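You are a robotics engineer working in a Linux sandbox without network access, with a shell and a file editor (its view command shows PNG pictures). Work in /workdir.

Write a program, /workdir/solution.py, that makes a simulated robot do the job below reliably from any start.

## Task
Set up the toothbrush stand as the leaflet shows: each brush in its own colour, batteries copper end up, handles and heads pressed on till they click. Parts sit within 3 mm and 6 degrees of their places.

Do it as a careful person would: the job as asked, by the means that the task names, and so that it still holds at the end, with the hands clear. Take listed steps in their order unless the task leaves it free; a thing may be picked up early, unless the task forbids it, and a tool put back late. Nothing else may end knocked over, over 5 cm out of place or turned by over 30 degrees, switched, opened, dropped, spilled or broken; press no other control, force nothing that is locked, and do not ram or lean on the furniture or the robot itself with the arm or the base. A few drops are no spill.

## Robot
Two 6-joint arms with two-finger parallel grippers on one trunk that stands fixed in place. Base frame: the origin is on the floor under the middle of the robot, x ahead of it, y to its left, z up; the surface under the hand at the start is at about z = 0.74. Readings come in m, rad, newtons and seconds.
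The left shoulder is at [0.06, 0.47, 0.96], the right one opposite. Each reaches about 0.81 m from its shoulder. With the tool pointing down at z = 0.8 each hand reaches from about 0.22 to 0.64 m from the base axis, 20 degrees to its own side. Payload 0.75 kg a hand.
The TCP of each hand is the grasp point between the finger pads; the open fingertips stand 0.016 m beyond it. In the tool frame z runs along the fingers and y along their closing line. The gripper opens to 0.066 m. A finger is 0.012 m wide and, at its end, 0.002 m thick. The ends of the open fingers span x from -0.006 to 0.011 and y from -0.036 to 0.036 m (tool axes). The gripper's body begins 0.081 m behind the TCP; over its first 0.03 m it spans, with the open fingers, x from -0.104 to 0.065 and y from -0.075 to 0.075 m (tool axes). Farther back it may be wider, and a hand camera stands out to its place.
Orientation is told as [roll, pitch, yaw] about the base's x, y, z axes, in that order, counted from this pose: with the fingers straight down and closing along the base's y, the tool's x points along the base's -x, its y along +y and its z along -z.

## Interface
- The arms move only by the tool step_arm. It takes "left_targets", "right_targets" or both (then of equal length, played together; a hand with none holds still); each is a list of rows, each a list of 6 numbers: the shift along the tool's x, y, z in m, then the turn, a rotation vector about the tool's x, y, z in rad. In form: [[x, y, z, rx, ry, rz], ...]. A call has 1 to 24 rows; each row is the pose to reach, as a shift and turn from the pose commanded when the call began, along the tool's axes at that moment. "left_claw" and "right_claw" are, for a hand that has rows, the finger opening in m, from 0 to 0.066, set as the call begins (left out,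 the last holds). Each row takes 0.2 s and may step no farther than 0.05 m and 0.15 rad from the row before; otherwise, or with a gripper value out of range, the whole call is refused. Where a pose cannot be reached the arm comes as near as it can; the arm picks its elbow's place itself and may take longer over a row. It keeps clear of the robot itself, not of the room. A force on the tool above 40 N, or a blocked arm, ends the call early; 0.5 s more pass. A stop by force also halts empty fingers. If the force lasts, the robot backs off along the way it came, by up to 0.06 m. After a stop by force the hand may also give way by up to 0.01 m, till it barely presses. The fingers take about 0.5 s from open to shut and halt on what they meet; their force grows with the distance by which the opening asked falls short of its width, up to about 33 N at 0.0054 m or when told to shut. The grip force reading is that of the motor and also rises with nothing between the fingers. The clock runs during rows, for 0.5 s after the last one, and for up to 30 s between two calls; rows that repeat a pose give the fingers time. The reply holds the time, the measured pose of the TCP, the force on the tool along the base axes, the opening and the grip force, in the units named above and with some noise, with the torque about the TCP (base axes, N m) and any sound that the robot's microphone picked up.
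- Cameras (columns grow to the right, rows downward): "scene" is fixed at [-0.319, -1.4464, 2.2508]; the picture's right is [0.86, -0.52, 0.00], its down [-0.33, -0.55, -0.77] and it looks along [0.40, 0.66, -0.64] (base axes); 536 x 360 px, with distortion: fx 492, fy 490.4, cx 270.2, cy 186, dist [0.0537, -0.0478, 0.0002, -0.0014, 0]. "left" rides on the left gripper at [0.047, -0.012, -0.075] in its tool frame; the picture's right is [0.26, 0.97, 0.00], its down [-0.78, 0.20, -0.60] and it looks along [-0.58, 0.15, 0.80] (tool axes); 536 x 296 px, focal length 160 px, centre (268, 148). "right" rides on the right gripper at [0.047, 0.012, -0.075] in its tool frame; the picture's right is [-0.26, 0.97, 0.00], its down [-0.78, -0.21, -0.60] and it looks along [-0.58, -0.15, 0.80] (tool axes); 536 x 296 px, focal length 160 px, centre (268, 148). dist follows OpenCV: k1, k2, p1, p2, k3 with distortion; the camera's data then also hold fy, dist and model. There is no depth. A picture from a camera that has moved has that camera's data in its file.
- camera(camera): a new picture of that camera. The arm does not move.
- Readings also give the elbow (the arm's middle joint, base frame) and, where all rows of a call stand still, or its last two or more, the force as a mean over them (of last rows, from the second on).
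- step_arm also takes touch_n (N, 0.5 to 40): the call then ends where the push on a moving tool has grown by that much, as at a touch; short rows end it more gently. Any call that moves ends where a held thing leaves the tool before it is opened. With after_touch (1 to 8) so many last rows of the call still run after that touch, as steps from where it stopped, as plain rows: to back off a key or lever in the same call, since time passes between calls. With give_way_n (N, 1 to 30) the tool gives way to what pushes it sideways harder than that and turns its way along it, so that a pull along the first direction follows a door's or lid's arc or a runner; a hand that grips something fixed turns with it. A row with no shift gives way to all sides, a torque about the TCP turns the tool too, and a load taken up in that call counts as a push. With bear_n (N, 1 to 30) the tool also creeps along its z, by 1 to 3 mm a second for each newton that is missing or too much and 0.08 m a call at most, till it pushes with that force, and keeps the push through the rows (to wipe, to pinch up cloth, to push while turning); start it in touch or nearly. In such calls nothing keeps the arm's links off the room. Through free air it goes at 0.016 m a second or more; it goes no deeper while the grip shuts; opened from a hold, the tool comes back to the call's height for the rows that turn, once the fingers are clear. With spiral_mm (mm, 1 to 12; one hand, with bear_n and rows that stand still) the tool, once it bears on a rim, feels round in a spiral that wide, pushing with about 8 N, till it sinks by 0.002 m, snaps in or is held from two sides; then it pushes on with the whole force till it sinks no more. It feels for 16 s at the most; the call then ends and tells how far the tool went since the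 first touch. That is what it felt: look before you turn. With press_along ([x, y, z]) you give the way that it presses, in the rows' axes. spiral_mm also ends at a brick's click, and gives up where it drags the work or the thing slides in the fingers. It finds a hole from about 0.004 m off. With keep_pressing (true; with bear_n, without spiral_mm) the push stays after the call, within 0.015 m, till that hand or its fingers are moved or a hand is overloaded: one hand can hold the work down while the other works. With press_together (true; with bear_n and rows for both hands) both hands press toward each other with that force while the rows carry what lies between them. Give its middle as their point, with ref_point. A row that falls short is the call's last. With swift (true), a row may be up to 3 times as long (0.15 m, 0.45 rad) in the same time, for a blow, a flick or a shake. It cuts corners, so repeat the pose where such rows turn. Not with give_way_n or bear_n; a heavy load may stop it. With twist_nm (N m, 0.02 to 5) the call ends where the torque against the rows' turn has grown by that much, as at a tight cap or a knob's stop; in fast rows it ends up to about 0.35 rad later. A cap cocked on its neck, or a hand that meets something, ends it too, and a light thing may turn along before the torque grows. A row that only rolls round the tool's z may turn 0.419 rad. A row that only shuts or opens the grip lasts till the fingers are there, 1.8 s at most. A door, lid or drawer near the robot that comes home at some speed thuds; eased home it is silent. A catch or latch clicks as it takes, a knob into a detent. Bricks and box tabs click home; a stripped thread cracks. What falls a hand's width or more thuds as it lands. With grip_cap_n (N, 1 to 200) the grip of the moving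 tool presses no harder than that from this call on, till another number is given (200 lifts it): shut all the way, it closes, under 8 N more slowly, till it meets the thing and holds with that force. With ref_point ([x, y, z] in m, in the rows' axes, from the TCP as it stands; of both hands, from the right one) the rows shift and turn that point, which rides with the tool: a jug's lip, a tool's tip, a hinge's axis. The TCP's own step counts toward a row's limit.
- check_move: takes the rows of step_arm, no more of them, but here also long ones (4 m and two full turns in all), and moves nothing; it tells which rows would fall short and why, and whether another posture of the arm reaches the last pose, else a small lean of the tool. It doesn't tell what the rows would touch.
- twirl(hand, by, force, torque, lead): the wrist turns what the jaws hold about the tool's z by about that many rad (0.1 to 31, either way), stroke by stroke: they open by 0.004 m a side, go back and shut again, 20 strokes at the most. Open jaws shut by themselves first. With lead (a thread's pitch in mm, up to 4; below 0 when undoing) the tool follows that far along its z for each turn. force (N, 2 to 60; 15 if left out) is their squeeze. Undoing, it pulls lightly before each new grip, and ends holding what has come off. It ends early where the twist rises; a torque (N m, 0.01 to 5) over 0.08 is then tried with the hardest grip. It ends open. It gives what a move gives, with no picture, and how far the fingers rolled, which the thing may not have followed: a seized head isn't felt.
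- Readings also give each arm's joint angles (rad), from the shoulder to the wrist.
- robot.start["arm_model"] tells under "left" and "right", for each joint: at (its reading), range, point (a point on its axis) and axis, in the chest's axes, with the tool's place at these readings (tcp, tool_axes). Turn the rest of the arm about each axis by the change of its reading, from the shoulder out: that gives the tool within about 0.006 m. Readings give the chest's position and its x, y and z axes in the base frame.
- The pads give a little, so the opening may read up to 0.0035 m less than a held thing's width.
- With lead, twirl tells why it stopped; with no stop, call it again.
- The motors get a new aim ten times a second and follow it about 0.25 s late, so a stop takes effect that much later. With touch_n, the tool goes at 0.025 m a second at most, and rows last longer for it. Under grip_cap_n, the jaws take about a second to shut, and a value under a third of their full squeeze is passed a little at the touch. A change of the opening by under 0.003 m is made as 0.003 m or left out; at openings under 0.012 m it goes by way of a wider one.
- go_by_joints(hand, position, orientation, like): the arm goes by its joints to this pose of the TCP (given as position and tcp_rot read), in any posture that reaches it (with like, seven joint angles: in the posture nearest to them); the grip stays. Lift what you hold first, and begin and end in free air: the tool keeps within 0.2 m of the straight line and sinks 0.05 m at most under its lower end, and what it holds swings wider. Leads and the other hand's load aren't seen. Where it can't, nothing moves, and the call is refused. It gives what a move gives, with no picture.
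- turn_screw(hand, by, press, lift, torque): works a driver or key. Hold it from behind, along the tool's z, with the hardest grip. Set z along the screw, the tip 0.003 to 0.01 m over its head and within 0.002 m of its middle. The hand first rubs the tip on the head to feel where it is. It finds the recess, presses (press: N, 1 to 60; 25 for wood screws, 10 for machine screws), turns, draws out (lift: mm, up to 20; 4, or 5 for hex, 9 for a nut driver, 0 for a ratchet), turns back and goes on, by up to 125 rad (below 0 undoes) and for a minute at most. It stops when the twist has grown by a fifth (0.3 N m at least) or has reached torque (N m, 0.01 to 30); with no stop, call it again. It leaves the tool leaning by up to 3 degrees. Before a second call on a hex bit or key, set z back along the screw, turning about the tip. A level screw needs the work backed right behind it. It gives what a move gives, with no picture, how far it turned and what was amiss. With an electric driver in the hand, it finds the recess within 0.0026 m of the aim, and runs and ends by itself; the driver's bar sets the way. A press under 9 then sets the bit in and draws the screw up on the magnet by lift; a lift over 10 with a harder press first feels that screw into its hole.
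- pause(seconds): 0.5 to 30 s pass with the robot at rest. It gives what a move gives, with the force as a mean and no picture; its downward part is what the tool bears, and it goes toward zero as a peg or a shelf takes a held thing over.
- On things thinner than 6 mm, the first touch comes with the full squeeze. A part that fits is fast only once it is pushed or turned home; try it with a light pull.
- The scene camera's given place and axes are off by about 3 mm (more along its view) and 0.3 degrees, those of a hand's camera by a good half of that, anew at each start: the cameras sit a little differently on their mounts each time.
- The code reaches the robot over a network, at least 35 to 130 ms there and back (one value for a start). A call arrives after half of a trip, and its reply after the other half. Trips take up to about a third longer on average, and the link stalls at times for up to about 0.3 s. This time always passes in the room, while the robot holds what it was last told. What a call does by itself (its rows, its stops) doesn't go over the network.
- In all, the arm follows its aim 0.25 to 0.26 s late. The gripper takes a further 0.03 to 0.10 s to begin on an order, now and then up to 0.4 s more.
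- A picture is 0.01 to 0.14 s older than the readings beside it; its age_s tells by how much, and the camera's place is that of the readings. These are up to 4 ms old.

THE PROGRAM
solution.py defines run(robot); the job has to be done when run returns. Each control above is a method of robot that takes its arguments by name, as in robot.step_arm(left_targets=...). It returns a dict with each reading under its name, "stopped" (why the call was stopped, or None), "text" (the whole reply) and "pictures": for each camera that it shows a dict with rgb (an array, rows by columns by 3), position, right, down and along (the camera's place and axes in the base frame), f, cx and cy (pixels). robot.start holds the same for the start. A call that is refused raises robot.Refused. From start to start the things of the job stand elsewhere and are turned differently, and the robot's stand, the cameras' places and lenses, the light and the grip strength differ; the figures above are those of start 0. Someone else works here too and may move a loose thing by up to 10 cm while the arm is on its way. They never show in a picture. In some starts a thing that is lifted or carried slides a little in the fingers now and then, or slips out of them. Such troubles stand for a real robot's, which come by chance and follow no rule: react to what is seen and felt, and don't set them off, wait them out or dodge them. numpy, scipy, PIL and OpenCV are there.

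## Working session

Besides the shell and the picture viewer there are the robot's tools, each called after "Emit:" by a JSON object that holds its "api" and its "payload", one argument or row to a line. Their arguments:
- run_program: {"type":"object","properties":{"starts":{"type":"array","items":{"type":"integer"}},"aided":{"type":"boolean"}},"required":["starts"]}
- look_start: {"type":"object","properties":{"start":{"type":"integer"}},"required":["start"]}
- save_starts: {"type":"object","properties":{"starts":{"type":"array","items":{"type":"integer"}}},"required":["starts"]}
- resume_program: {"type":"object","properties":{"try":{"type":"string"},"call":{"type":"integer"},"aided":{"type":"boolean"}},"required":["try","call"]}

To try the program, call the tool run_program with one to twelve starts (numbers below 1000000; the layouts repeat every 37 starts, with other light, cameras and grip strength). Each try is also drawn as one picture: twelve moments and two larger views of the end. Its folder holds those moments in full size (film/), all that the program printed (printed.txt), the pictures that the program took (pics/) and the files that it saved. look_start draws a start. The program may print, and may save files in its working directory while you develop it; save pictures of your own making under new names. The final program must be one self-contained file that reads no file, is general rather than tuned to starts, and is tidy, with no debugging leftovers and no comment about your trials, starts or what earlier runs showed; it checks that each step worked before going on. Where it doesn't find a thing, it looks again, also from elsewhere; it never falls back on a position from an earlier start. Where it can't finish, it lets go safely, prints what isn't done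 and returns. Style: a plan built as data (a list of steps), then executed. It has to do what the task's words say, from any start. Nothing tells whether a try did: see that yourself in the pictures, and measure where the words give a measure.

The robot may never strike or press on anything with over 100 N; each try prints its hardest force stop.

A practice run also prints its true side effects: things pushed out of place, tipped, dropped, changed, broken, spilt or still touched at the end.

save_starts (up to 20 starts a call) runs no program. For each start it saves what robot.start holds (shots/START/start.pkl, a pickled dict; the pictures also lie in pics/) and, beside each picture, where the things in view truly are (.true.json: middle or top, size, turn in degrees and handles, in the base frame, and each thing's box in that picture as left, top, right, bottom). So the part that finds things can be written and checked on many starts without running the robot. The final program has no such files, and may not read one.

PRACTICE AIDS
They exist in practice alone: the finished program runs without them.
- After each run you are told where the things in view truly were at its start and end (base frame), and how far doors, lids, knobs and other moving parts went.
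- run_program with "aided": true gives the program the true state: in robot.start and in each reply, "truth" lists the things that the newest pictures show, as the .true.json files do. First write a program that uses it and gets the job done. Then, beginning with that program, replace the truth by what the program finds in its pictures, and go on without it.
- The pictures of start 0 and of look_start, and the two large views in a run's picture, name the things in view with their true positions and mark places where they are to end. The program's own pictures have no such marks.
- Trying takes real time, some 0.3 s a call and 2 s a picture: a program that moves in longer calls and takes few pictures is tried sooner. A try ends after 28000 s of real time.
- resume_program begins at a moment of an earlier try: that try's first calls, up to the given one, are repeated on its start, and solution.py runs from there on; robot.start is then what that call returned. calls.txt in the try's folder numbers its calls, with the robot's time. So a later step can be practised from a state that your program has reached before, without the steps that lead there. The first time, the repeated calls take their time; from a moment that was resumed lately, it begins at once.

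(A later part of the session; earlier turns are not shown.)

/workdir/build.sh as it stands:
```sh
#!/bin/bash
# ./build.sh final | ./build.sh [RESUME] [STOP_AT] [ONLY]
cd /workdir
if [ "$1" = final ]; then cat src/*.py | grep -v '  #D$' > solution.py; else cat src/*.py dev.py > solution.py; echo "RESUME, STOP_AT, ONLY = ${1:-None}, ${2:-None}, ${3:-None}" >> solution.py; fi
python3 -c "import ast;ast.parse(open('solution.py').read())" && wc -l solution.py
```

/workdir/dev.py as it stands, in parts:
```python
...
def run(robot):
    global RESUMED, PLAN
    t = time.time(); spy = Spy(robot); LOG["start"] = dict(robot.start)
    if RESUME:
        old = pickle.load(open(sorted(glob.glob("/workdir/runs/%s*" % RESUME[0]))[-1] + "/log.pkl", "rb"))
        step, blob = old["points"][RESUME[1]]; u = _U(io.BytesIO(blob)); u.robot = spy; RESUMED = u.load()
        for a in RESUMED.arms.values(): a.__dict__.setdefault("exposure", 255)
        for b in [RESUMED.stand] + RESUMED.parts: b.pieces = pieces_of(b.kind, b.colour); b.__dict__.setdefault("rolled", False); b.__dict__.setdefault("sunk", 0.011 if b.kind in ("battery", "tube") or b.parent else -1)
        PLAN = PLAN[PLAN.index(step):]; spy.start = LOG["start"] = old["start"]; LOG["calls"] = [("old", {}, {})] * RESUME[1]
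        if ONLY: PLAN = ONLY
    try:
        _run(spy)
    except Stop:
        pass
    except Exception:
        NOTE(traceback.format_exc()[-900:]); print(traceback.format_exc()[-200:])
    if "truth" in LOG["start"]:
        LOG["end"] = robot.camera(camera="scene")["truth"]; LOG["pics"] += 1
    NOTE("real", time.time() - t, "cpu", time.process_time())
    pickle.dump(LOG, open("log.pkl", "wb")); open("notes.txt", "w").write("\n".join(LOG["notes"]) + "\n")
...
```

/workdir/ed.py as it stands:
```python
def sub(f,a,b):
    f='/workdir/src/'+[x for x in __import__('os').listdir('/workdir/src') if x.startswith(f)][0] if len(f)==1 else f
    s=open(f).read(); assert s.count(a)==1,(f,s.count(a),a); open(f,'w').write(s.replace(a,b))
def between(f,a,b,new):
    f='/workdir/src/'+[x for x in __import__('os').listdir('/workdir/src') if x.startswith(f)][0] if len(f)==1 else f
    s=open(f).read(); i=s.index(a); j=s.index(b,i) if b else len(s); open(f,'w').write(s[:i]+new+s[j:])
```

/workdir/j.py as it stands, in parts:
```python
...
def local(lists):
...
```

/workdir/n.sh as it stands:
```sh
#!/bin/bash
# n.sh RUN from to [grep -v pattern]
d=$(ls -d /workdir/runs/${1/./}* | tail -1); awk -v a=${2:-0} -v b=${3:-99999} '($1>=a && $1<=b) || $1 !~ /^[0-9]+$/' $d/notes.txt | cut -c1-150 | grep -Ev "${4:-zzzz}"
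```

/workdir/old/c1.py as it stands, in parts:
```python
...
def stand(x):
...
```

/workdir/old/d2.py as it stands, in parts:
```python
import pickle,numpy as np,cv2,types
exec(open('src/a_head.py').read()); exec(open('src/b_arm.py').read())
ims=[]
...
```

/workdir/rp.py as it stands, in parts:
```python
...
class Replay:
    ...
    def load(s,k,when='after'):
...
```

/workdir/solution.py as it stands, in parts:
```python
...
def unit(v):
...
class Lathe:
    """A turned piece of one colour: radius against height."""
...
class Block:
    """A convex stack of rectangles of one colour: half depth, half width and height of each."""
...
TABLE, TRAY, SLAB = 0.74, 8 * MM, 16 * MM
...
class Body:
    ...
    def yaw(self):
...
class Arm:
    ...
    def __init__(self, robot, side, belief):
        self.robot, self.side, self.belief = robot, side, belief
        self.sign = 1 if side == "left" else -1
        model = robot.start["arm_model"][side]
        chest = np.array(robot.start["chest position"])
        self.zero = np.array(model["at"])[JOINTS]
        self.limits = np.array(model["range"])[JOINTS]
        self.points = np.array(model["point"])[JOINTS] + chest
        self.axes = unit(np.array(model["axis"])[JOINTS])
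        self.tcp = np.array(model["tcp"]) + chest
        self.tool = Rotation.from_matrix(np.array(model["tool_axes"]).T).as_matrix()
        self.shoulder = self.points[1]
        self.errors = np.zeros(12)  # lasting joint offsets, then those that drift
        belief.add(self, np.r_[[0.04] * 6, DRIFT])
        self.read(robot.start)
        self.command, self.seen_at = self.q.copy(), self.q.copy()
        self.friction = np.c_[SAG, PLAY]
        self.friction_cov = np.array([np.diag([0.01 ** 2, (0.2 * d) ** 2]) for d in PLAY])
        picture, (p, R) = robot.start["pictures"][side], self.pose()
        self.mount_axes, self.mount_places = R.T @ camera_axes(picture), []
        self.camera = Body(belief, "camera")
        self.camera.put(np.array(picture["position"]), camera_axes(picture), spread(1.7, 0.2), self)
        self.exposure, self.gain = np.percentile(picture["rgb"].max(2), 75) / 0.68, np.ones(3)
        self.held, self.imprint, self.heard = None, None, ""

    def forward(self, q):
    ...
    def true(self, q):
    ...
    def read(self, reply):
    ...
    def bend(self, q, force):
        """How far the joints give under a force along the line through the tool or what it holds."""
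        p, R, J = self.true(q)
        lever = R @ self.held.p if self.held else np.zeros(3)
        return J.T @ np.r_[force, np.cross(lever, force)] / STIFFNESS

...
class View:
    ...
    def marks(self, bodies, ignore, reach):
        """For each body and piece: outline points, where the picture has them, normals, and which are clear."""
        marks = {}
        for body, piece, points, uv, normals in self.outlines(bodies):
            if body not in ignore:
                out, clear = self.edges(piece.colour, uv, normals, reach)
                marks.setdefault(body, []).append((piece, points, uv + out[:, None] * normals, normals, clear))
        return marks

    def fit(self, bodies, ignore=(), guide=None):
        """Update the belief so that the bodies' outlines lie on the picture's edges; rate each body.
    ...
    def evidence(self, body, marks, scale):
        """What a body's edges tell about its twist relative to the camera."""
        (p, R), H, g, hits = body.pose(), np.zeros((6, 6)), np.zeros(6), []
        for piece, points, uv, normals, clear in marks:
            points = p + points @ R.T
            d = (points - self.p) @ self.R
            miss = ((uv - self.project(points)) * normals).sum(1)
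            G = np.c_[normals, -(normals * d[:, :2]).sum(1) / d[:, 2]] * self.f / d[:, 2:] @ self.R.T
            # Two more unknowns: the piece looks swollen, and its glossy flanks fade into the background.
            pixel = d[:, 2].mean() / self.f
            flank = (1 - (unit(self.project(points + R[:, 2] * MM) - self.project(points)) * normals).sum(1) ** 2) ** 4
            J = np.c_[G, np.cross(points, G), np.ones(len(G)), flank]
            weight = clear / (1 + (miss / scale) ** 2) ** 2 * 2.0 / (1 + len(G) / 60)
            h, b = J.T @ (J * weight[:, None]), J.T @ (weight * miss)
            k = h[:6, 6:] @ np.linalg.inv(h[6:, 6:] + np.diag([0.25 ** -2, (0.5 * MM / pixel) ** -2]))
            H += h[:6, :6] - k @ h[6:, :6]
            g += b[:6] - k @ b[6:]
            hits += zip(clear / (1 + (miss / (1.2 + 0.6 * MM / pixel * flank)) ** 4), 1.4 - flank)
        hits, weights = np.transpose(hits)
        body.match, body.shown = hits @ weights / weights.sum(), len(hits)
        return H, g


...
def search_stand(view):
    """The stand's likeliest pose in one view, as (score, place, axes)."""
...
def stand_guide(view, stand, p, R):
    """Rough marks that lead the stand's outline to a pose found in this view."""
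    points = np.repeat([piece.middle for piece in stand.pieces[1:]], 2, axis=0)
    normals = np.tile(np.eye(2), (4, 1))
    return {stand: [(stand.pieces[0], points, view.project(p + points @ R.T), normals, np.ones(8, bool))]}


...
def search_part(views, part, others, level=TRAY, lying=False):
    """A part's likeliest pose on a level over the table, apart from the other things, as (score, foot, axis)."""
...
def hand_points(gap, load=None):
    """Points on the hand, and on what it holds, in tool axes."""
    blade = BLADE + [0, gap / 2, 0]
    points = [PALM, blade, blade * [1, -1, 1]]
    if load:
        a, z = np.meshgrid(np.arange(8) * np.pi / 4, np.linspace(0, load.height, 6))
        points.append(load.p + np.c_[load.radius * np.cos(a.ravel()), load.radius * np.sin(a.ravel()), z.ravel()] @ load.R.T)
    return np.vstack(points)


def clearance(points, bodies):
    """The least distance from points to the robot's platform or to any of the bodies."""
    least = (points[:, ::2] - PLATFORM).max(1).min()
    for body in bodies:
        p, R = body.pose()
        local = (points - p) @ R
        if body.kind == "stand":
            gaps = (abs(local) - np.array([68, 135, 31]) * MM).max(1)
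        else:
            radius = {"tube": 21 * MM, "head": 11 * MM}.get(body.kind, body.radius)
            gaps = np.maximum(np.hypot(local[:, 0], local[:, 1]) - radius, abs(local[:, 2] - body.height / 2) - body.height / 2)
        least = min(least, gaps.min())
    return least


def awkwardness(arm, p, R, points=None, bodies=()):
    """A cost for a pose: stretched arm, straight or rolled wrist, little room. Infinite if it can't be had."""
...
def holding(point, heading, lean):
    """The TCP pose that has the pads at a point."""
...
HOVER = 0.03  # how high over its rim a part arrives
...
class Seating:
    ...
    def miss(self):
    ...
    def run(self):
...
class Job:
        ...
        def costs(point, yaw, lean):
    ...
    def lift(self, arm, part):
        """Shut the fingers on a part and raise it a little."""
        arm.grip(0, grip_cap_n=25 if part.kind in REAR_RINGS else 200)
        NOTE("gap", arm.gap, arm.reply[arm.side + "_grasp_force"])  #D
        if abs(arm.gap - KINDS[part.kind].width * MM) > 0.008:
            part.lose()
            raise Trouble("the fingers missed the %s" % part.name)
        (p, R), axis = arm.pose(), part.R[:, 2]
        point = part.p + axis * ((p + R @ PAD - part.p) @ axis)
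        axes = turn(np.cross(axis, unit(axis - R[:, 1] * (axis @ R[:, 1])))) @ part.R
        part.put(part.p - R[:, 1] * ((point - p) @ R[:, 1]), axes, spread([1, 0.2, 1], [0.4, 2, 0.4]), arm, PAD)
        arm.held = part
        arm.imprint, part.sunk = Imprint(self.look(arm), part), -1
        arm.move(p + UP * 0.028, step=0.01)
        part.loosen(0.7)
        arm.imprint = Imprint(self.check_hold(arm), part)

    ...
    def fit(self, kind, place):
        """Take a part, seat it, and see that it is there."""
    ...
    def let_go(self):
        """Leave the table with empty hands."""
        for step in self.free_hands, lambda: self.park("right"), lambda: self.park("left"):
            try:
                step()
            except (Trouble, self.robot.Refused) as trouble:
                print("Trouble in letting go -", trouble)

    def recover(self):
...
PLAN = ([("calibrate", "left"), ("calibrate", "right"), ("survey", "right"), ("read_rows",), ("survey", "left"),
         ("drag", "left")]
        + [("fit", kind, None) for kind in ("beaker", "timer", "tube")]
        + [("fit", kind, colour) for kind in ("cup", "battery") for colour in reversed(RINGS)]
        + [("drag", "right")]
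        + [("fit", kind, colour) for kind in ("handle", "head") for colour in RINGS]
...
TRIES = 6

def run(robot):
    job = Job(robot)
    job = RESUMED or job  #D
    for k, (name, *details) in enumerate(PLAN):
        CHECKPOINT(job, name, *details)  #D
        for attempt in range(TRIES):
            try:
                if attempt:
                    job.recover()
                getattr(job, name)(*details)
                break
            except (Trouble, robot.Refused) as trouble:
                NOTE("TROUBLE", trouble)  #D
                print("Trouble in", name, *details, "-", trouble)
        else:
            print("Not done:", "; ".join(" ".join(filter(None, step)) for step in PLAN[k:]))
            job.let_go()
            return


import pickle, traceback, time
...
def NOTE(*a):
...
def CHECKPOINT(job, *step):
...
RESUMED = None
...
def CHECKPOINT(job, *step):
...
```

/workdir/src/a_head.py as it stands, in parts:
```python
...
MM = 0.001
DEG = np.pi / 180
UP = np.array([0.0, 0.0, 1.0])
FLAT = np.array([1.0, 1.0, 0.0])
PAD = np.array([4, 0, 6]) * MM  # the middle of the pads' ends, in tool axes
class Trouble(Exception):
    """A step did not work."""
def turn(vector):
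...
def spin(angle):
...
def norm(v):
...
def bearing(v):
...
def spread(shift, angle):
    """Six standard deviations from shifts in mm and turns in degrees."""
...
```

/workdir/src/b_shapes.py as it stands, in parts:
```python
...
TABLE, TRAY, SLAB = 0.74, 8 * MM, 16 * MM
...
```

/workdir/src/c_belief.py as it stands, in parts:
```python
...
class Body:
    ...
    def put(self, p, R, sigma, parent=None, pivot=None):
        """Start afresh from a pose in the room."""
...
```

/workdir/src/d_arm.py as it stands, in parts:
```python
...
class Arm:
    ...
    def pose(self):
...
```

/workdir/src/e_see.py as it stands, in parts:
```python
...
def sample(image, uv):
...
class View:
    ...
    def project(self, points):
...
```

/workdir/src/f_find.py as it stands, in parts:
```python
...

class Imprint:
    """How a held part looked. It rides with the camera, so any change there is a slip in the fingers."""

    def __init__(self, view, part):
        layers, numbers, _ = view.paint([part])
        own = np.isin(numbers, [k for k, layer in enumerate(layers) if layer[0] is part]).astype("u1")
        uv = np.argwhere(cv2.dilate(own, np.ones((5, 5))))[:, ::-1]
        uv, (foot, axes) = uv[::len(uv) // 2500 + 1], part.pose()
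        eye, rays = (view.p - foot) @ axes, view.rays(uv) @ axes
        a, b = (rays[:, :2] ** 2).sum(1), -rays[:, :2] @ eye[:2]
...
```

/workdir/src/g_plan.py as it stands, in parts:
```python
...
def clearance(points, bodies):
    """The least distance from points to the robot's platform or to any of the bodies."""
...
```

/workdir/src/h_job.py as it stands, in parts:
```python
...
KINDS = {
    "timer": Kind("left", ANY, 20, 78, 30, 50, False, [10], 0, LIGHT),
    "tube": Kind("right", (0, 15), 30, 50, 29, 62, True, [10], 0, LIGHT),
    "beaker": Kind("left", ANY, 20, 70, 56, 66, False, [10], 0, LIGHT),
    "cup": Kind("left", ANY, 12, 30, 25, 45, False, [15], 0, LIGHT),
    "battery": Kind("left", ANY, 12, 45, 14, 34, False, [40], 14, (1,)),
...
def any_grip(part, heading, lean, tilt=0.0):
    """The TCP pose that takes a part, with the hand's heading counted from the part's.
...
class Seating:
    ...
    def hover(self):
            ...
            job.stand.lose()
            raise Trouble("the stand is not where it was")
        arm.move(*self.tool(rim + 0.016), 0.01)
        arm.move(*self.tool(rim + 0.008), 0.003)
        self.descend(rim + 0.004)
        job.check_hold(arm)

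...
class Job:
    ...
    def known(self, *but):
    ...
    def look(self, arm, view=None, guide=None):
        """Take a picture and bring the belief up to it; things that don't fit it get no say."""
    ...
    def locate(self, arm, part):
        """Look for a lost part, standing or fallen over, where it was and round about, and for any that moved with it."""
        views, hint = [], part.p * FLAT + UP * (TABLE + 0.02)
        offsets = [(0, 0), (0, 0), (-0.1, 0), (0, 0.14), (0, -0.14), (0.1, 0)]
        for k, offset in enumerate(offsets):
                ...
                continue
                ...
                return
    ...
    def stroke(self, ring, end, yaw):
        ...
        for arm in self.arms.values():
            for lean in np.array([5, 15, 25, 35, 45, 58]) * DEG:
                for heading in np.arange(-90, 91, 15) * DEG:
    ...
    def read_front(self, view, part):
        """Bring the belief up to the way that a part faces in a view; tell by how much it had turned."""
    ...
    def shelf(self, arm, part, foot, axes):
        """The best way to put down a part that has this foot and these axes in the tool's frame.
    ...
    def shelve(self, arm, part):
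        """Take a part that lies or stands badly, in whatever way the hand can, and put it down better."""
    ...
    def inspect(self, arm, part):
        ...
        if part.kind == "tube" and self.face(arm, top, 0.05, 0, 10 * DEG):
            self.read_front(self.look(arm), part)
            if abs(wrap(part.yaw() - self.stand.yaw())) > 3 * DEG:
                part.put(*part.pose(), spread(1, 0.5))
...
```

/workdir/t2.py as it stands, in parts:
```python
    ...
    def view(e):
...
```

```bash
cd /workdir && python3 - <<'E'
from ed import *
sub('f','''class Imprint:
''','''def shows_label(view, tube):
    """Whether the tube's front is greener where the lettering belongs than above and below that."""
    p, R = tube.pose()
    points = np.array([[(-5, y, z) for y in range(-14, 15)] for z in (93, 96, 99, 84, 87, 105, 108)]) * MM
    rgb = sample(view.rgb, view.project(p + points @ R.T)) + 0.02
    green = np.log(rgb[..., 1] / rgb[..., 0])
    return green[:3].mean() - green[3:].mean() > 0.02


class Imprint:
''')
sub('h','''            self.read_front(self.look(arm), part)
            if abs(wrap''','''            view = self.look(arm)
            if part.rolled and not shows_label(view, part):
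                part.R = part.R @ spin(np.pi)
            self.read_front(view, part)
            if abs(wrap''')
sub('h','''            raise Trouble("the stand is not where it was")
''','''            raise Trouble("the stand is not where it was")
        if (PAD - self.part.p) @ self.part.R[:, 2] > self.part.height + 3 * MM:
            raise Trouble("the %s has slid to the fingertips" % self.part.name)
''')
sub('h','[5, 15, 25, 35, 45, 58]','[5, 15, 25, 35, 45]')
sub('g','TABLE + 0.02\n','TABLE + 0.015\n')
E
cat > z14.py <<'E'
"offline: how many shelvings till a fallen part stands"
from rp import *
import collections
R=Replay('035_start119'); job=R.job; pts=R.L['points']; rng=np.random.default_rng(0)
def take(arm,part,*grip):
    p,A=any_grip(part,*grip); best=job.shelf(arm,part,(part.p-p)@A,A.T@part.R); _,foot,axis,axes=best
    part.put(foot,np.eye(3) if axis[2] else turn(np.cross(UP,axis)*np.pi/2)@spin(bearing(axis)),spread(1,1))
job.take=take; job.set_down=lambda arm:None
for kind in sys.argv[1:]:
    c=min(c for c in pts if pts[c][0][:2]==('fit',kind)); k=[k for k,sn in enumerate(R.L['snaps']) if sn['call']<=c][-1]; out=[]
    for n in range(12):
        R.load(k); arm=job.arms[KINDS[kind].hand]; part=min((p for p in job.parts if p.kind==kind),key=lambda p:p.p[1]); goal=job.stand.p+[.09,0,0]
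        for _ in range(200):
            t=rng.uniform(.2,1); mid=(part.p*(1-t)+goal*t+rng.normal(0,.03,3))*FLAT+UP*(TABLE+part.radius); a=rng.uniform(-np.pi,np.pi); axis=spin(a)[:,0]
            if clearance(mid+np.outer([-.5,0,.5],axis)*part.height,job.known(part))>part.radius+.004: break
        part.put(mid-axis*part.height/2,turn(np.cross(UP,axis)*np.pi/2)@spin(a),spread(1,1)); res='loop'
        for i in range(4):
            try: job.shelve(arm,part)
            except Trouble: res='x%d(%.2f,%.2f,%d)'%(i,*mid[:2],a/DEG); break
            if part.R[2,2]>.5: res=str(i+1); break
        out.append(res)
    print(kind,*out,flush=True)
E
time (for k in beaker timer tube cup battery handle head; do python3 z14.py $k & done; wait)
```

```text
head x0(0.45,0.01,156) x0(0.46,-0.30,41) loop x0(0.46,0.03,119) 2 loop 2 x0(0.47,-0.03,173) x0(0.42,0.02,116) x0(0.44,-0.17,83) x0(0.45,-0.16,-86) 1
handle x0(0.46,0.01,156) 2 x0(0.47,0.03,119) loop x0(0.52,-0.21,-14) 2 2 x0(0.42,0.02,116) 2 x0(0.46,-0.13,92) 2 x0(0.44,0.03,112)
tube 2 x0(0.46,0.04,156) 2 2 x0(0.49,-0.14,54) 2 x0(0.47,0.07,119) loop 1 2 x0(0.56,-0.14,-14) 2
battery loop loop x0(0.43,0.00,82) 2 2 1 2 2 2 1 1 1
timer 1 2 1 2 x0(0.73,0.25,41) 2 2 2 2 1 2 2
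beaker 1 2 1 2 2 1 1 2 2 2 1 1
cup 1 2 2 3 3 2 2 3 2 1 x0(0.42,0.08,-58) 1
real	2m0.482s
user	3m22.:00s
sys	0m1.556s
```

```bash
cd /workdir && ./build.sh
```

```text
1717 solution.py
```

Emit:
{"api": "run_program", "payload": {
  "starts": [124,125,126,131,132,133],
  "aided": true
}}

```text
start 124: the program ran to its end; ended at 1215 s after 766 calls; force stops 0; side effects: none; picture: runs/037_start124/film.png
truly, at the start (base frame, m): toothbrush stand middle [0.591, 0.046, 0.755], turned -104.0 degrees; sand timer middle [0.746, 0.36, 0.79], turned -85.0 degrees; mint toothpaste tube middle [0.64, -0.28, 0.81], turned -90.0 degrees; rinsing beaker middle [0.737, 0.475, 0.788], turned -85.0 degrees; battery cup middle [0.634, 0.379, 0.769], turned -85.0 degrees; battery cup middle [0.624, 0.507, 0.769], turned -85.0 degrees; battery cup middle [0.64, 0.315, 0.769], turned -85.0 degrees; toothbrush battery middle [0.545, 0.372, 0.773], turned -85.0 degrees; battery cup middle [0.629, 0.443, 0.769], turned -85.0 degrees; toothbrush battery middle [0.55, 0.308, 0.773], turned -85.0 degrees; brush handle middle [0.535, -0.248, 0.8], turned -90.0 degrees; brush head middle [0.428, -0.376, 0.785], turned -90.0 degrees; brush handle middle [0.535, -0.376, 0.8], turned -90.0 degrees; brush head middle [0.428, -0.312, 0.785], turned -90.0 degrees; brush handle middle [0.535, -0.184, 0.8], turned -90.0 degrees; brush head middle [0.428, -0.248, 0.785], turned -90.0 degrees
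truly, at the end (base frame, m): toothbrush stand middle [0.315, -0.018, 0.755], turned -76.0 degrees; sand timer middle [0.323, 0.077, 0.798], turned 13.0 degrees; mint toothpaste tube middle [0.344, -0.006, 0.818], turned -76.0 degrees; rinsing beaker middle [0.365, -0.096, 0.796], turned -87.0 degrees; battery cup middle [0.301, -0.121, 0.777], turned -100.0 degrees; brush handle middle [0.254, 0.067, 0.842], turned -76.0 degrees; brush head middle [0.252, 0.066, 0.913], turned -75.0 degrees; brush handle middle [0.27, 0.005, 0.842], turned -76.0 degrees; brush head middle [0.268, 0.004, 0.913], turned -76.0 degrees; brush handle middle [0.286, -0.058, 0.842], turned -77.0 degrees; brush head middle [0.284, -0.059, 0.913], turned -77.0 degrees; brush handle middle [0.301, -0.121, 0.842], turned -77.0 degrees; brush head middle [0.299, -0.122, 0.913], turned -75.0 degrees; brush board middle [0.537, -0.28, 0.752], turned -90.0 degrees; battery board middle [0.651, 0.413, 0.75], turned -85.0 degrees
Trouble in fit timer None - the timer does not go in
Trouble in fit timer None - the timer is not where it was
Trouble in fit timer None - the timer is not where it was
Trouble in fit cup pink - the pink cup is not where it was

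start 125: the program ran to its end; ended at 959 s after 618 calls; force stops 0; side effects: none; picture: runs/037_start125/film.png
truly, at the start (base frame, m): toothbrush stand middle [0.587, 0.053, 0.755], turned -104.0 degrees; sand timer middle [0.708, 0.31, 0.79], turned -87.0 degrees; mint toothpaste tube middle [0.64, -0.28, 0.81], turned -90.0 degrees; rinsing beaker middle [0.703, 0.424, 0.788], turned -87.0 degrees; battery cup middle [0.597, 0.333, 0.769], turned -87.0 degrees; toothbrush battery middle [0.501, 0.456, 0.773], turned -87.0 degrees; battery cup middle [0.591, 0.46, 0.769], turned -87.0 degrees; toothbrush battery middle [0.504, 0.393, 0.773], turned -87.0 degrees; battery cup middle [0.6, 0.269, 0.769], turned -87.0 degrees; toothbrush battery middle [0.507, 0.329, 0.773], turned -87.0 degrees; battery cup middle [0.594, 0.397, 0.769], turned -87.0 degrees; toothbrush battery middle [0.51, 0.265, 0.773], turned -87.0 degrees; brush handle middle [0.535, -0.248, 0.8], turned -90.0 degrees; brush handle middle [0.535, -0.376, 0.8], turned -90.0 degrees; brush head middle [0.428, -0.312, 0.785], turned -90.0 degrees; brush handle middle [0.535, -0.184, 0.8], turned -90.0 degrees
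truly, at the end (base frame, m): toothbrush stand middle [0.322, -0.015, 0.755], turned -72.0 degrees; sand timer middle [0.325, 0.08, 0.798], turned -69.0 degrees; mint toothpaste tube middle [0.351, 0.001, 0.818], turned -72.0 degrees; rinsing beaker middle [0.377, -0.089, 0.796], turned -99.0 degrees; battery cup middle [0.276, 0.005, 0.777], turned -99.0 degrees; battery cup middle [0.296, -0.057, 0.777], turned -81.0 degrees; battery cup middle [0.316, -0.119, 0.777], turned 130.0 degrees; brush handle middle [0.256, 0.067, 0.842], turned -71.0 degrees; brush head middle [0.254, 0.066, 0.913], turned -72.0 degrees; brush handle middle [0.276, 0.005, 0.842], turned -72.0 degrees; brush head middle [0.274, 0.004, 0.913], turned -71.0 degrees; brush handle middle [0.296, -0.057, 0.842], turned -73.0 degrees; brush head middle [0.294, -0.058, 0.913], turned -71.0 degrees; brush handle middle [0.316, -0.119, 0.842], turned -73.0 degrees; brush head middle [0.314, -0.119, 0.913], turned -72.0 degrees; brush board middle [0.54, -0.278, 0.752], turned -91.0 degrees
Trouble in fit cup yellow - the yellow cup slipped from the fingers

start 126: the program ran to its end; ended at 301 s after 175 calls; force stops 0; side effects: none; picture: runs/037_start126/film.png
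truly, at the start (base frame, m): toothbrush stand middle [0.549, 0.032, 0.755], turned -96.0 degrees; sand timer middle [0.775, 0.352, 0.79], turned -81.0 degrees; mint toothpaste tube middle [0.64, -0.28, 0.81], turned -90.0 degrees; rinsing beaker middle [0.756, 0.465, 0.788], turned -81.0 degrees; battery cup middle [0.662, 0.362, 0.769], turned -81.0 degrees; battery cup middle [0.641, 0.488, 0.769], turned -81.0 degrees; toothbrush battery middle [0.563, 0.41, 0.773], turned -81.0 degrees; battery cup middle [0.672, 0.299, 0.769], turned -81.0 degrees; toothbrush battery middle [0.573, 0.347, 0.773], turned -81.0 degrees; battery cup middle [0.651, 0.425, 0.769], turned -81.0 degrees; toothbrush battery middle [0.583, 0.284, 0.773], turned -81.0 degrees; brush handle middle [0.535, -0.248, 0.8], turned -90.0 degrees; brush head middle [0.428, -0.376, 0.785], turned -90.0 degrees; brush handle middle [0.535, -0.376, 0.8], turned -90.0 degrees; brush head middle [0.428, -0.312, 0.785], turned -90.0 degrees; brush handle middle [0.535, -0.184, 0.8], turned -90.0 degrees
truly, at the end (base frame, m): toothbrush stand middle [0.309, 0.036, 0.755], turned -91.0 degrees; sand timer middle [0.343, 0.124, 0.798], turned -37.0 degrees; mint toothpaste tube middle [0.498, -0.177, 0.759], turned -38.0 degrees; rinsing beaker middle [0.337, -0.054, 0.796], turned -96.0 degrees; battery cup middle [0.662, 0.362, 0.769], turned -81.0 degrees; toothbrush battery middle [0.552, 0.474, 0.773], turned -81.0 degrees; battery cup middle [0.641, 0.488, 0.769], turned -81.0 degrees; toothbrush battery middle [0.563, 0.41, 0.773], turned -81.0 degrees; battery cup middle [0.672, 0.299, 0.769], turned -81.0 degrees; toothbrush battery middle [0.573, 0.347, 0.773], turned -81.0 degrees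; battery cup middle [0.651, 0.425, 0.769], turned -81.0 degrees; toothbrush battery middle [0.583, 0.284, 0.773], turned -81.0 degrees; brush handle middle [0.535, -0.248, 0.8], turned -90.0 degrees; brush head middle [0.428, -0.376, 0.785], turned -90.0 degrees; brush handle middle [0.535, -0.376, 0.8], turned -90.0 degrees; brush head middle [0.428, -0.312, 0.785], turned -90.0 degrees
Trouble in fit tube None - the tube slipped from the fingers
Trouble in fit tube None - the tube is where the hand can't take it
Trouble in fit tube None - the tube is where the hand can't take it
Trouble in fit tube None - the tube is where the hand can't take it
Trouble in fit tube None - the tube is where the hand can't take it
Trouble in fit tube None - the tube is where the hand can't take it
Not done: fit tube; fit cup yellow; fit cup green; fit cup pink; fit cup blue; fit battery yellow; fit battery green; fit battery pink; fit battery blue; drag right; fit handle blue; fit handle pink; fit handle green; fit handle yellow; fit head blue; fit head pink; fit head green; fit head yellow; park right; park left

start 131: the program ran to its end; ended at 958 s after 626 calls; force stops 0; side effects: none; picture: runs/037_start131/film.png
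truly, at the start (base frame, m): toothbrush stand middle [0.555, 0.054, 0.755], turned -83.0 degrees; sand timer middle [0.741, 0.385, 0.79], turned -75.0 degrees; mint toothpaste tube middle [0.631, -0.271, 0.81], turned -91.0 degrees; rinsing beaker middle [0.712, 0.497, 0.788], turned -75.0 degrees; battery cup middle [0.628, 0.385, 0.769], turned -75.0 degrees; battery cup middle [0.595, 0.509, 0.769], turned -75.0 degrees; toothbrush battery middle [0.524, 0.424, 0.773], turned -75.0 degrees; battery cup middle [0.644, 0.323, 0.769], turned -75.0 degrees; toothbrush battery middle [0.541, 0.362, 0.773], turned -75.0 degrees; battery cup middle [0.611, 0.447, 0.769], turned -75.0 degrees; toothbrush battery middle [0.557, 0.3, 0.773], turned -75.0 degrees; brush handle middle [0.527, -0.236, 0.8], turned -91.0 degrees; brush head middle [0.417, -0.362, 0.785], turned -91.0 degrees; brush handle middle [0.524, -0.364, 0.8], turned -91.0 degrees; brush head middle [0.419, -0.298, 0.785], turned -91.0 degrees; brush handle middle [0.529, -0.172, 0.8], turned -91.0 degrees
truly, at the end (base frame, m): toothbrush stand middle [0.321, 0.003, 0.755], turned -71.0 degrees; sand timer middle [0.322, 0.099, 0.798], turned -56.0 degrees; mint toothpaste tube middle [0.35, 0.019, 0.818], turned -70.0 degrees; rinsing beaker middle [0.378, -0.07, 0.796], turned -87.0 degrees; battery cup middle [0.254, 0.083, 0.777], turned -41.0 degrees; battery cup middle [0.296, -0.039, 0.777], turned -71.0 degrees; battery cup middle [0.317, -0.102, 0.777], turned -82.0 degrees; brush handle middle [0.254, 0.083, 0.842], turned -69.0 degrees; brush head middle [0.252, 0.082, 0.913], turned -71.0 degrees; brush handle middle [0.275, 0.021, 0.842], turned -71.0 degrees; brush head middle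 [0.273, 0.021, 0.914], turned -71.0 degrees; brush handle middle [0.296, -0.039, 0.842], turned -69.0 degrees; brush head middle [0.294, -0.04, 0.913], turned -71.0 degrees; brush handle middle [0.317, -0.102, 0.842], turned -72.0 degrees; brush head middle [0.315, -0.102, 0.913], turned -69.0 degrees; brush board middle [0.531, -0.269, 0.752], turned -91.0 degrees
Trouble in fit cup yellow - the yellow cup slipped from the fingers

start 132: the program ran to its end; ended at 1022 s after 650 calls; force stops 0; side effects: none; picture: runs/037_start132/film.png
truly, at the start (base frame, m): toothbrush stand middle [0.584, 0.054, 0.755], turned -95.0 degrees; sand timer middle [0.752, 0.339, 0.79], turned -87.0 degrees; mint toothpaste tube middle [0.63, -0.277, 0.81], turned -93.0 degrees; rinsing beaker middle [0.745, 0.454, 0.788], turned -87.0 degrees; battery cup middle [0.64, 0.361, 0.769], turned -87.0 degrees; toothbrush battery middle [0.543, 0.483, 0.773], turned -87.0 degrees; battery cup middle [0.633, 0.488, 0.769], turned -87.0 degrees; toothbrush battery middle [0.547, 0.419, 0.773], turned -87.0 degrees; battery cup middle [0.644, 0.297, 0.769], turned -87.0 degrees; toothbrush battery middle [0.551, 0.356, 0.773], turned -87.0 degrees; battery cup middle [0.637, 0.424, 0.769], turned -87.0 degrees; toothbrush battery middle [0.554, 0.292, 0.773], turned -87.0 degrees; brush handle middle [0.527, -0.238, 0.8], turned -93.0 degrees; brush head middle [0.413, -0.36, 0.785], turned -93.0 degrees; brush handle middle [0.519, -0.366, 0.8], turned -93.0 degrees; brush head middle [0.417, -0.296, 0.785], turned -93.0 degrees
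truly, at the end (base frame, m): toothbrush stand middle [0.315, -0.002, 0.755], turned -76.0 degrees; sand timer middle [0.324, 0.094, 0.798], turned -43.0 degrees; mint toothpaste tube middle [0.344, 0.011, 0.818], turned -76.0 degrees; rinsing beaker middle [0.365, -0.079, 0.796], turned -43.0 degrees; battery cup middle [0.286, -0.042, 0.777], turned -82.0 degrees; battery cup middle [0.302, -0.106, 0.777], turned -81.0 degrees; brush handle middle [0.254, 0.084, 0.842], turned -75.0 degrees; brush head middle [0.252, 0.083, 0.913], turned -75.0 degrees; brush handle middle [0.27, 0.02, 0.842], turned -76.0 degrees; brush head middle [0.268, 0.019, 0.913], turned -76.0 degrees; brush handle middle [0.286, -0.042, 0.842], turned -76.0 degrees; brush head middle [0.284, -0.042, 0.913], turned -76.0 degrees; brush handle middle [0.302, -0.106, 0.842], turned -77.0 degrees; brush head middle [0.3, -0.106, 0.913], turned -76.0 degrees; brush board middle [0.529, -0.27, 0.752], turned -94.0 degrees; battery board middle [0.658, 0.394, 0.75], turned -87.0 degrees
Trouble in fit beaker None - the beaker slipped from the fingers

start 133: the program ran to its end; ended at 1084 s after 679 calls; force stops 0; side effects: none; picture: runs/037_start133/film.png
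truly, at the start (base frame, m): toothbrush stand middle [0.534, 0.068, 0.755], turned -94.0 degrees; sand timer middle [0.759, 0.366, 0.79], turned -80.0 degrees; mint toothpaste tube middle [0.64, -0.28, 0.81], turned -90.0 degrees; rinsing beaker middle [0.739, 0.479, 0.788], turned -80.0 degrees; battery cup middle [0.646, 0.374, 0.769], turned -80.0 degrees; battery cup middle [0.623, 0.499, 0.769], turned -80.0 degrees; toothbrush battery middle [0.546, 0.42, 0.773], turned -80.0 degrees; battery cup middle [0.658, 0.311, 0.769], turned -80.0 degrees; toothbrush battery middle [0.558, 0.357, 0.773], turned -80.0 degrees; battery cup middle [0.635, 0.436, 0.769], turned -80.0 degrees; toothbrush battery middle [0.569, 0.294, 0.773], turned -80.0 degrees; brush handle middle [0.535, -0.248, 0.8], turned -90.0 degrees; brush head middle [0.428, -0.376, 0.785], turned -90.0 degrees; brush handle middle [0.535, -0.376, 0.8], turned -90.0 degrees; brush head middle [0.428, -0.312, 0.785], turned -90.0 degrees; brush handle middle [0.535, -0.184, 0.8], turned -90.0 degrees
truly, at the end (base frame, m): toothbrush stand middle [0.32, -0.012, 0.755], turned -70.0 degrees; sand timer middle [0.319, 0.084, 0.798], turned 114.0 degrees; mint toothpaste tube middle [0.348, 0.004, 0.818], turned -69.0 degrees; rinsing beaker middle [0.378, -0.083, 0.796], turned -73.0 degrees; battery cup middle [0.251, 0.067, 0.777], turned -43.0 degrees; battery cup middle [0.296, -0.055, 0.777], turned -69.0 degrees; battery cup middle [0.318, -0.116, 0.777], turned -99.0 degrees; brush handle middle [0.251, 0.067, 0.842], turned -69.0 degrees; brush head middle [0.249, 0.066, 0.913], turned -70.0 degrees; brush handle middle [0.273, 0.005, 0.842], turned -69.0 degrees; brush head middle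 [0.272, 0.005, 0.913], turned -71.0 degrees; brush handle middle [0.296, -0.055, 0.842], turned -70.0 degrees; brush head middle [0.294, -0.056, 0.913], turned -72.0 degrees; brush handle middle [0.318, -0.116, 0.842], turned -71.0 degrees; brush head middle [0.316, -0.117, 0.913], turned -70.0 degrees; brush board middle [0.538, -0.276, 0.752], turned -91.0 degrees
Trouble in fit timer None - the timer slipped from the fingers
```

```bash
cd /workdir && rm -f DROP; python3 j.py 037 | grep -E "start|STOP|Error|forced"; ./n.sh 037_start124 100 260 'snap|over|expect|slip|held|down|hover|approach|gap' | head -30; ./n.sh 037_start124 100 260 | grep -E " (held|slip) " | awk 'NR%6<2' | head -14; grep -E "forced|TROUBLE|located| end |shel" runs/037_start126/notes.txt | head -6
```

```text
037_start124 park left 765 | 19/19 max 1.3mm yaw +0,+0,-1,-1,+1,+0,-1,+1,+0 
    103 TEXT forced drop timer 0.0 [0.75, 0.354, 0.773]
037_start125 park left 617 | 19/19 max 1.4mm yaw +1,+0,-1,-1,+0,+1,+1,+0,+0 
    155 TEXT forced drop yellow cup 0.35 [0.588, 0.324, 0.865]
037_start126 fit tube None 174 | NOT DONE 2/19 max 1.6mm yaw  tube LYING [0.498, -0.177, 0.759]
    131 TEXT forced drop tube 0.5 [0.543, -0.109, 0.877]
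037_start131 park left 625 | 19/19 max 1.2mm yaw +2,+0,+2,-1,+0,+0,+0,+2,+1 
    168 TEXT forced drop yellow cup 0.45 [0.573, 0.228, 0.87]
037_start132 park left 649 | 19/19 max 1.2mm yaw +1,+0,+0,-1,+1,+0,+0,+0,+0 
    80 TEXT forced drop beaker 0.45 [0.673, 0.236, 0.87]
037_start133 park left 678 | 19/19 max 1.5mm yaw +1,+1,+0,-1,+0,-1,-2,+0,+1 
    111 TEXT forced drop timer 0.45 [0.626, 0.214, 0.826]
103 TEXT forced drop timer 0.0 [0.75, 0.354, 0.773]
220 TROUBLE the timer does not go in
220 shelf 1.478 [0.48, 0.14, 0.74] [0.0, 0.0, 1.0]
228 grip timer [0.2, -75.0, 0.0, 20.0]
230 TROUBLE the timer is not where it was
234 located timer [0.245, 0.225, 0.852, 0.86] [0.519, 0.17, 0.763] [-0.766, -0.643, 0.0]
236 end timer 0.716 0.057 [-0.736, -0.677, -0.022]
236 end timer 0.666 0.15 [0.74, 0.673, 0.009]
236 shelve timer 5.7 [0.0, -30.0, -15.0]
251 shelf 2.7 [0.55, 0.14, 0.74] [0.0, 0.0, 1.0]
258 grip timer [0.2, -75.0, 0.0, 20.0]
107 slip 0.41587478 26.0 0
114 held [57.7, -0.6, 68.3] 38.2 0.895
118 slip 0.8441287 0.0 3
126 held [65.4, 0.5, 60.8] 45.7 0.814
130 slip 0.90597606 0.0 0
138 held [67.5, 0.7, 58.3] 47.8 0.75
142 slip 0.7251046 0.0 4
150 held [71.5, 1.5, 53.1] 52.4 0.618
154 slip 0.86558944 0.0 0
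162 held [73.2, 1.6, 51.1] 54.3 0.59
166 slip 0.77847165 0.0 1
174 held [73.1, 1.7, 49.9] 55.0 0.74
178 slip 0.83679384 0.0 0
186 held [71.6, 1.6, 51.1] 53.9 0.754
131 TEXT forced drop tube 0.5 [0.543, -0.109, 0.877]
133 TROUBLE the tube slipped from the fingers
137 located tube [0.377, 0.39, 0.606, 0.799] [0.545, -0.125, 0.762] [-0.643, -0.766, 0.0]
139 end tube 0.966 0.0 [-0.618, -0.785, -0.027]
139 end tube 0.135 0.0 [0.639, 0.769, 0.016]
139 TROUBLE the tube is where the hand can't take it
```

```bash
cd /workdir && python3 - <<'E'
import glob,re,numpy as np
out=[]
for f in sorted(glob.glob('runs/02[2-5]*/notes.txt')+glob.glob('runs/03[135]*/notes.txt')):
    first=None;m=0
    for l in open(f):
        w=l.split()
        if len(w)>1 and w[1] in('gap','=='):
            if m: out.append((round(m,1),f.split('/')[1],name,c))
            first=None;m=0
            if w[1]=='==': name=' '.join(w[2:])
        if len(w)>1 and w[1]=='held':
            p=np.array(eval(l[l.index('['):l.index(']')+1]))
            if first is None: first=p
            m=max(m,np.linalg.norm(p-first));c=w[0]
print(len(out)); print(*sorted(out)[-12:],sep='\n')
E
```

```text
1414
(np.float64(4.2), '022_start23', 'fit cup yellow', '172')
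(np.float64(4.3), '022_start24', 'fit timer None', '100')
(np.float64(4.4), '025_start67', 'fit tube None', '159')
(np.float64(4.5), '023_start54', 'fit cup yellow', '169')
(np.float64(4.5), '025_start64', 'fit battery green', '358')
(np.float64(4.7), '025_start53', 'fit cup yellow', '152')
(np.float64(4.8), '022_start15', 'fit cup yellow', '196')
(np.float64(4.8), '035_start114', 'fit handle blue', '396')
(np.float64(4.9), '022_start16', 'fit cup yellow', '177')
(np.float64(4.9), '035_start113', 'fit tube None', '143')
(np.float64(5.7), '031_start87', 'fit timer None', '132')
(np.float64(6.3), '022_start15', 'fit beaker None', '93')
```

```bash
cd /workdir && python3 - <<'E'
from ed import *
sub('h','''        if (PAD - self.part.p) @ self.part.R[:, 2] > self.part.height + 3 * MM:
            raise Trouble("the %s has slid to the fingertips" % self.part.name)
''','''        if norm(self.part.p - arm.grasp) > 15 * MM:
            raise Trouble("the %s has slid too far in the fingers" % self.part.name)
''')
sub('h','''        arm.held = part
''','''        arm.held, arm.grasp = part, part.p
''')
sub('d','''        self.held, self.imprint, self.heard = None, None, ""
''','''        self.held = self.grasp = self.imprint = None  # the part in the fingers, where it was taken and how it looked
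        self.heard = ""
''')
between('h','def run(robot):',None,'''def run(robot):
    job = Job(robot)
    job = RESUMED or job  #D
    names = [" ".join(filter(None, step)) for step in PLAN]
    for k, (action, *details) in enumerate(PLAN):
        CHECKPOINT(job, action, *details)  #D
        for attempt in range(TRIES):
            try:
                if attempt:
                    job.recover()
                getattr(job, action)(*details)
                break
            except (Trouble, ValueError, robot.Refused) as trouble:
                NOTE("TROUBLE", trouble)  #D
                print("Trouble in %s: %s" % (names[k], trouble))
        else:
            print("Not done:", "; ".join(names[k:]))
            job.let_go()
            return
''')
sub('h','''            except (Trouble, self.robot.Refused) as trouble:
                print("Trouble in letting go -", trouble)''','''            except (Trouble, ValueError, self.robot.Refused) as trouble:
                print("Trouble in letting go:", trouble)''')
s=open('src/a_head.py').read()
open('src/a_head.py','w').write('''"""Set up the toothbrush stand as the leaflet shows.

The hand cameras find every thing by its colours and fit its outline to the picture; the same fits show how far
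the arms are off their readings. The stand is slid to where the hands reach all of it. Then each part is taken,
watched for slips in the fingers, lowered gently into its seat and checked: handles and heads by their click,
the rest by sight. PLAN, at the end, lists the steps.
"""
'''+s)
E
./build.sh final; awk 'length>120{print FILENAME":"FNR": "length": "$0}' src/*.py | grep -v '  #D$'; python3 -m pyflakes solution.py 2>&1 | head
```

```text
1599 solution.py
src/b_shapes.py:89: 125:         "tube": [Lathe("teal", [(12.4, 0), (13.4, 1.5), (13.9, 40), (14, 50.7)]), Lathe("white", [(13.9, 50.7), (14, 52.5)]),
src/b_shapes.py:102: 121:     """What tells which way a part faces: points, their normals if it is round there, and the patterns that they show."""
src/g_plan.py:25: 125:         points.append(load.p + np.c_[load.radius * np.cos(a.ravel()), load.radius * np.sin(a.ravel()), z.ravel()] @ load.R.T)
src/g_plan.py:39: 128:             gaps = np.maximum(np.hypot(local[:, 0], local[:, 1]) - radius, abs(local[:, 2] - body.height / 2) - body.height / 2)
src/h_job.py:148: 121:                 lead = np.clip(0.3 * lead - 0.3 * (self.miss() * FLAT - aside), -1.5 * MM, 1.5 * MM)  # against the stray
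src/h_job.py:303: 122:         """Look for a lost part, standing or fallen over, where it was and round about, and for any that moved with it."""
src/h_job.py:312: 124:             finds = [search_part(views, part, self.known(), level, lying) for lying in (False, True) for level in (0, TRAY)]
src/h_job.py:429: 125:             return np.array([awkwardness(arm, *holding(point, yaw + heading, lean), points, others) for heading in headings])
src/h_job.py:435: 121:                 there = np.maximum(*(costs(seat + grip + UP * rise, self.stand.yaw(), lean) for rise in (-0.008, HOVER)))
src/h_job.py:509: 121:                 cost, spot = 50 + 20 * axis @ unit(spot - arm.shoulder), spot + UP * part.radius - axis * part.height / 2
python3.13: No module named pyflakes
```

```bash
cd /workdir && python3 - <<'E'
from ed import *
sub('b','''        "tube": [Lathe("teal", [(12.4, 0), (13.4, 1.5), (13.9, 40), (14, 50.7)]), Lathe("white", [(13.9, 50.7), (14, 52.5)]),
                 Lathe("plain", [(14.2, 52.5), (14.6, 75)]), Block("teal", [(1.5, 20.5, 119), (1, 20.5, 125)])],
''','''        "tube": [Lathe("teal", [(12.4, 0), (13.4, 1.5), (13.9, 40), (14, 50.7)]),
                 Lathe("white", [(13.9, 50.7), (14, 52.5)]), Lathe("plain", [(14.2, 52.5), (14.6, 75)]),
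                 Block("teal", [(1.5, 20.5, 119), (1, 20.5, 125)])],
''')
sub('b','''points, their normals if it is round there, and the patterns that they show."""''','''points, their normals if it is round there, and their patterns."""''')
sub('g','''        a, z = np.meshgrid(np.arange(8) * np.pi / 4, np.linspace(0, load.height, 6))
        points.append(load.p + np.c_[load.radius * np.cos(a.ravel()), load.radius * np.sin(a.ravel()), z.ravel()] @ load.R.T)
''','''        a, z = (grid.ravel() for grid in np.meshgrid(np.arange(8) * np.pi / 4, np.linspace(0, load.height, 6)))
        points.append(load.p + np.c_[load.radius * np.cos(a), load.radius * np.sin(a), z] @ load.R.T)
''')
sub('g','''            radius = {"tube": 21 * MM, "head": 11 * MM}.get(body.kind, body.radius)
            gaps = np.maximum(np.hypot(local[:, 0], local[:, 1]) - radius, abs(local[:, 2] - body.height / 2) - body.height / 2)
''','''            radius, half = {"tube": 21 * MM, "head": 11 * MM}.get(body.kind, body.radius), body.height / 2
            gaps = np.maximum(np.hypot(local[:, 0], local[:, 1]) - radius, abs(local[:, 2] - half) - half)
''')
sub('h','''                lead = np.clip(0.3 * lead - 0.3 * (self.miss() * FLAT - aside), -1.5 * MM, 1.5 * MM)  # against the stray
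''','''                stray = self.miss() * FLAT - aside
                lead = np.clip(0.3 * (lead - stray), -1.5 * MM, 1.5 * MM)
''')
sub('h','''standing or fallen over, where it was and round about, and for any that moved with it."""''','''standing or fallen, where it was and round about, and for any that moved with it."""''')
sub('h','''            finds = [search_part(views, part, self.known(), level, lying) for lying in (False, True) for level in (0, TRAY)]
''','''            finds = [search_part(views, part, self.known(), level, lying)
                     for lying in (False, True) for level in (0, TRAY)]
''')
sub('h','''            return np.array([awkwardness(arm, *holding(point, yaw + heading, lean), points, others) for heading in headings])
''','''            return np.array([awkwardness(arm, *holding(point, yaw + heading, lean), points, others)
                             for heading in headings])
''')
sub('h','''                there = np.maximum(*(costs(seat + grip + UP * rise, self.stand.yaw(), lean) for rise in (-0.008, HOVER)))
''','''                there = np.maximum(*(costs(seat + grip + UP * z, self.stand.yaw(), lean) for z in (-0.008, HOVER)))
''')
sub('h','''                cost, spot = 50 + 20 * axis @ unit(spot - arm.shoulder), spot + UP * part.radius - axis * part.height / 2
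''','''                cost = 50 + 20 * axis @ unit(spot - arm.shoulder)
                spot = spot + UP * part.radius - axis * part.height / 2
''')
sub('dev.py','''a.__dict__.setdefault("exposure", 255)''','''a.__dict__.setdefault("exposure", 255); a.__dict__.setdefault("grasp", None)''')
E
./build.sh final; awk 'length>120' solution.py; grep -nE "NOTE|SNAP|SEEN|CHECKPOINT|RESUME|truth|open\(|pickle|#D|start [0-9]|trial|earlier|TODO" solution.py; python3 - <<'E'
import ast,re,collections
src=open('/workdir/solution.py').read(); T=ast.parse(src)
words=collections.Counter(re.findall(r'[A-Za-z_]\w*',src))
defs=[n.name for n in ast.walk(T) if isinstance(n,(ast.FunctionDef,ast.ClassDef))]
defs+=[t.id for n in T.body if isinstance(n,ast.Assign) for x in n.targets for t in ast.walk(x) if isinstance(t,ast.Name)]
defs+=[a.asname or a.name for n in T.body if isinstance(n,(ast.Import,ast.ImportFrom)) for a in n.names]
print('used once:',[d for d in defs if words[d]<2])
attrs=collections.Counter(n.attr for n in ast.walk(T) if isinstance(n,ast.Attribute) and isinstance(n.ctx,ast.Load))
print('stored only:',{n.attr for n in ast.walk(T) if isinstance(n,ast.Attribute) and isinstance(n.ctx,ast.Store) and not attrs[n.attr]})
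for f in ast.walk(T):
    if isinstance(f,ast.FunctionDef):
        L={n.id for n in ast.walk(f) if isinstance(n,ast.Name) and isinstance(n.ctx,ast.Load)}
        S={n.id for n in ast.walk(f) if isinstance(n,ast.Name) and isinstance(n.ctx,ast.Store)}|{a.arg for a in f.args.args}
        u=S-L-{'_','self'}
        if u: print(f.name,u)
E
grep -n "^ *#\|  # " solution.py | cut -c1-150 | wc -l; grep -n "ray\b.*self.picture\|\.picture\b" solution.py | cut -c1-110
```

```text
1604 solution.py
991:    """Brings the part in a hand into its seat, by sight and by gentle trial."""
used once: []
stored only: set()
__init__ {'p'}
bend {'p'}
evidence {'piece'}
43
512:        self.arm, self.picture, self.f = arm, picture, picture["f"]
1141:        view = view or View(arm, arm.picture())
1174:        view, stand = View(arm, arm.picture()), self.stand
1184:            pixels = view.picture["rgb"][slab > 0]
1401:        view, part = View(arm, arm.picture()), arm.held
1472:        view, before, fits = View(arm, arm.picture()), self.belief.save(), []
```

```bash
cd /workdir && python3 - <<'E'
from ed import *
sub('d','''picture, (p, R) = robot.start["pictures"][side], self.pose()''','''picture, R = robot.start["pictures"][side], self.pose()[1]''')
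sub('d','''        p, R, J = self.true(q)
        lever =''','''        _, R, J = self.true(q)
        lever =''')
sub('e','''        for piece, points, uv, normals, clear in marks:''','''        for points, uv, normals, clear in marks:''')
sub('e','''append((piece, points, uv + out[:, None] * normals, normals, clear))''','''append((points, uv + out[:, None] * normals, normals, clear))''')
sub('f','''[(stand.pieces[0], points, view.project''','''[(points, view.project''')
E
grep -n "marks" src/*.py | cut -c1-140; ./build.sh final && cp solution.py old/final_c.py && rm -rf old/src_038 && cp -r src old/src_038 && md5sum solution.py && ls DROP 2>&1; python3 - <<'E'
from rp import *
R=Replay('035_start119'); v=R.load(0,'before'); job=R.job
s,p,A=search_stand(v); v.fit(job.known(),guide=stand_guide(v,job.stand,p,A)); print(s,job.stand.match)
E
ls runs/026_start100 runs/026_start100/film | head -30
```

```text
src/e_see.py:140:    def marks(self, bodies, ignore, reach):
src/e_see.py:142:        marks = {}
src/e_see.py:146:                marks.setdefault(body, []).append((points, uv + out[:, None] * normals, normals, clear))
src/e_see.py:147:        return marks
src/e_see.py:152:        A guide, made of rough marks, brings the outlines near first.
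src/e_see.py:158:            marks = guide if reach == 200 else self.marks(bodies, ignore, reach)
src/e_see.py:160:            twists = {body: body.twist() - camera for body in marks}
src/e_see.py:164:                    h, b = self.evidence(body, marks[body], scale)
src/e_see.py:174:            if body not in marks and body not in ignore:
src/e_see.py:177:    def evidence(self, body, marks, scale):
src/e_see.py:180:        for points, uv, normals, clear in marks:
src/f_find.py:39:    """Rough marks that lead the stand's outline to a pose found in this view."""
1604 solution.py
cd06a78b77686739d78e17c7ef17c9ad  solution.py
ls: cannot access 'DROP': No such file or directory
0.8751603855806238 0.9778628663934866
runs/026_start100:
calls.txt
film
film.png
pics
printed.txt
solution.py

runs/026_start100/film:
00_0s.png
01_34s.png
02_81s.png
03_111s.png
04_166s.png
05_215s.png
06_308s.png
07_385s.png
08_527s.png
09_652s.png
10_847s.png
11_902s.png
```

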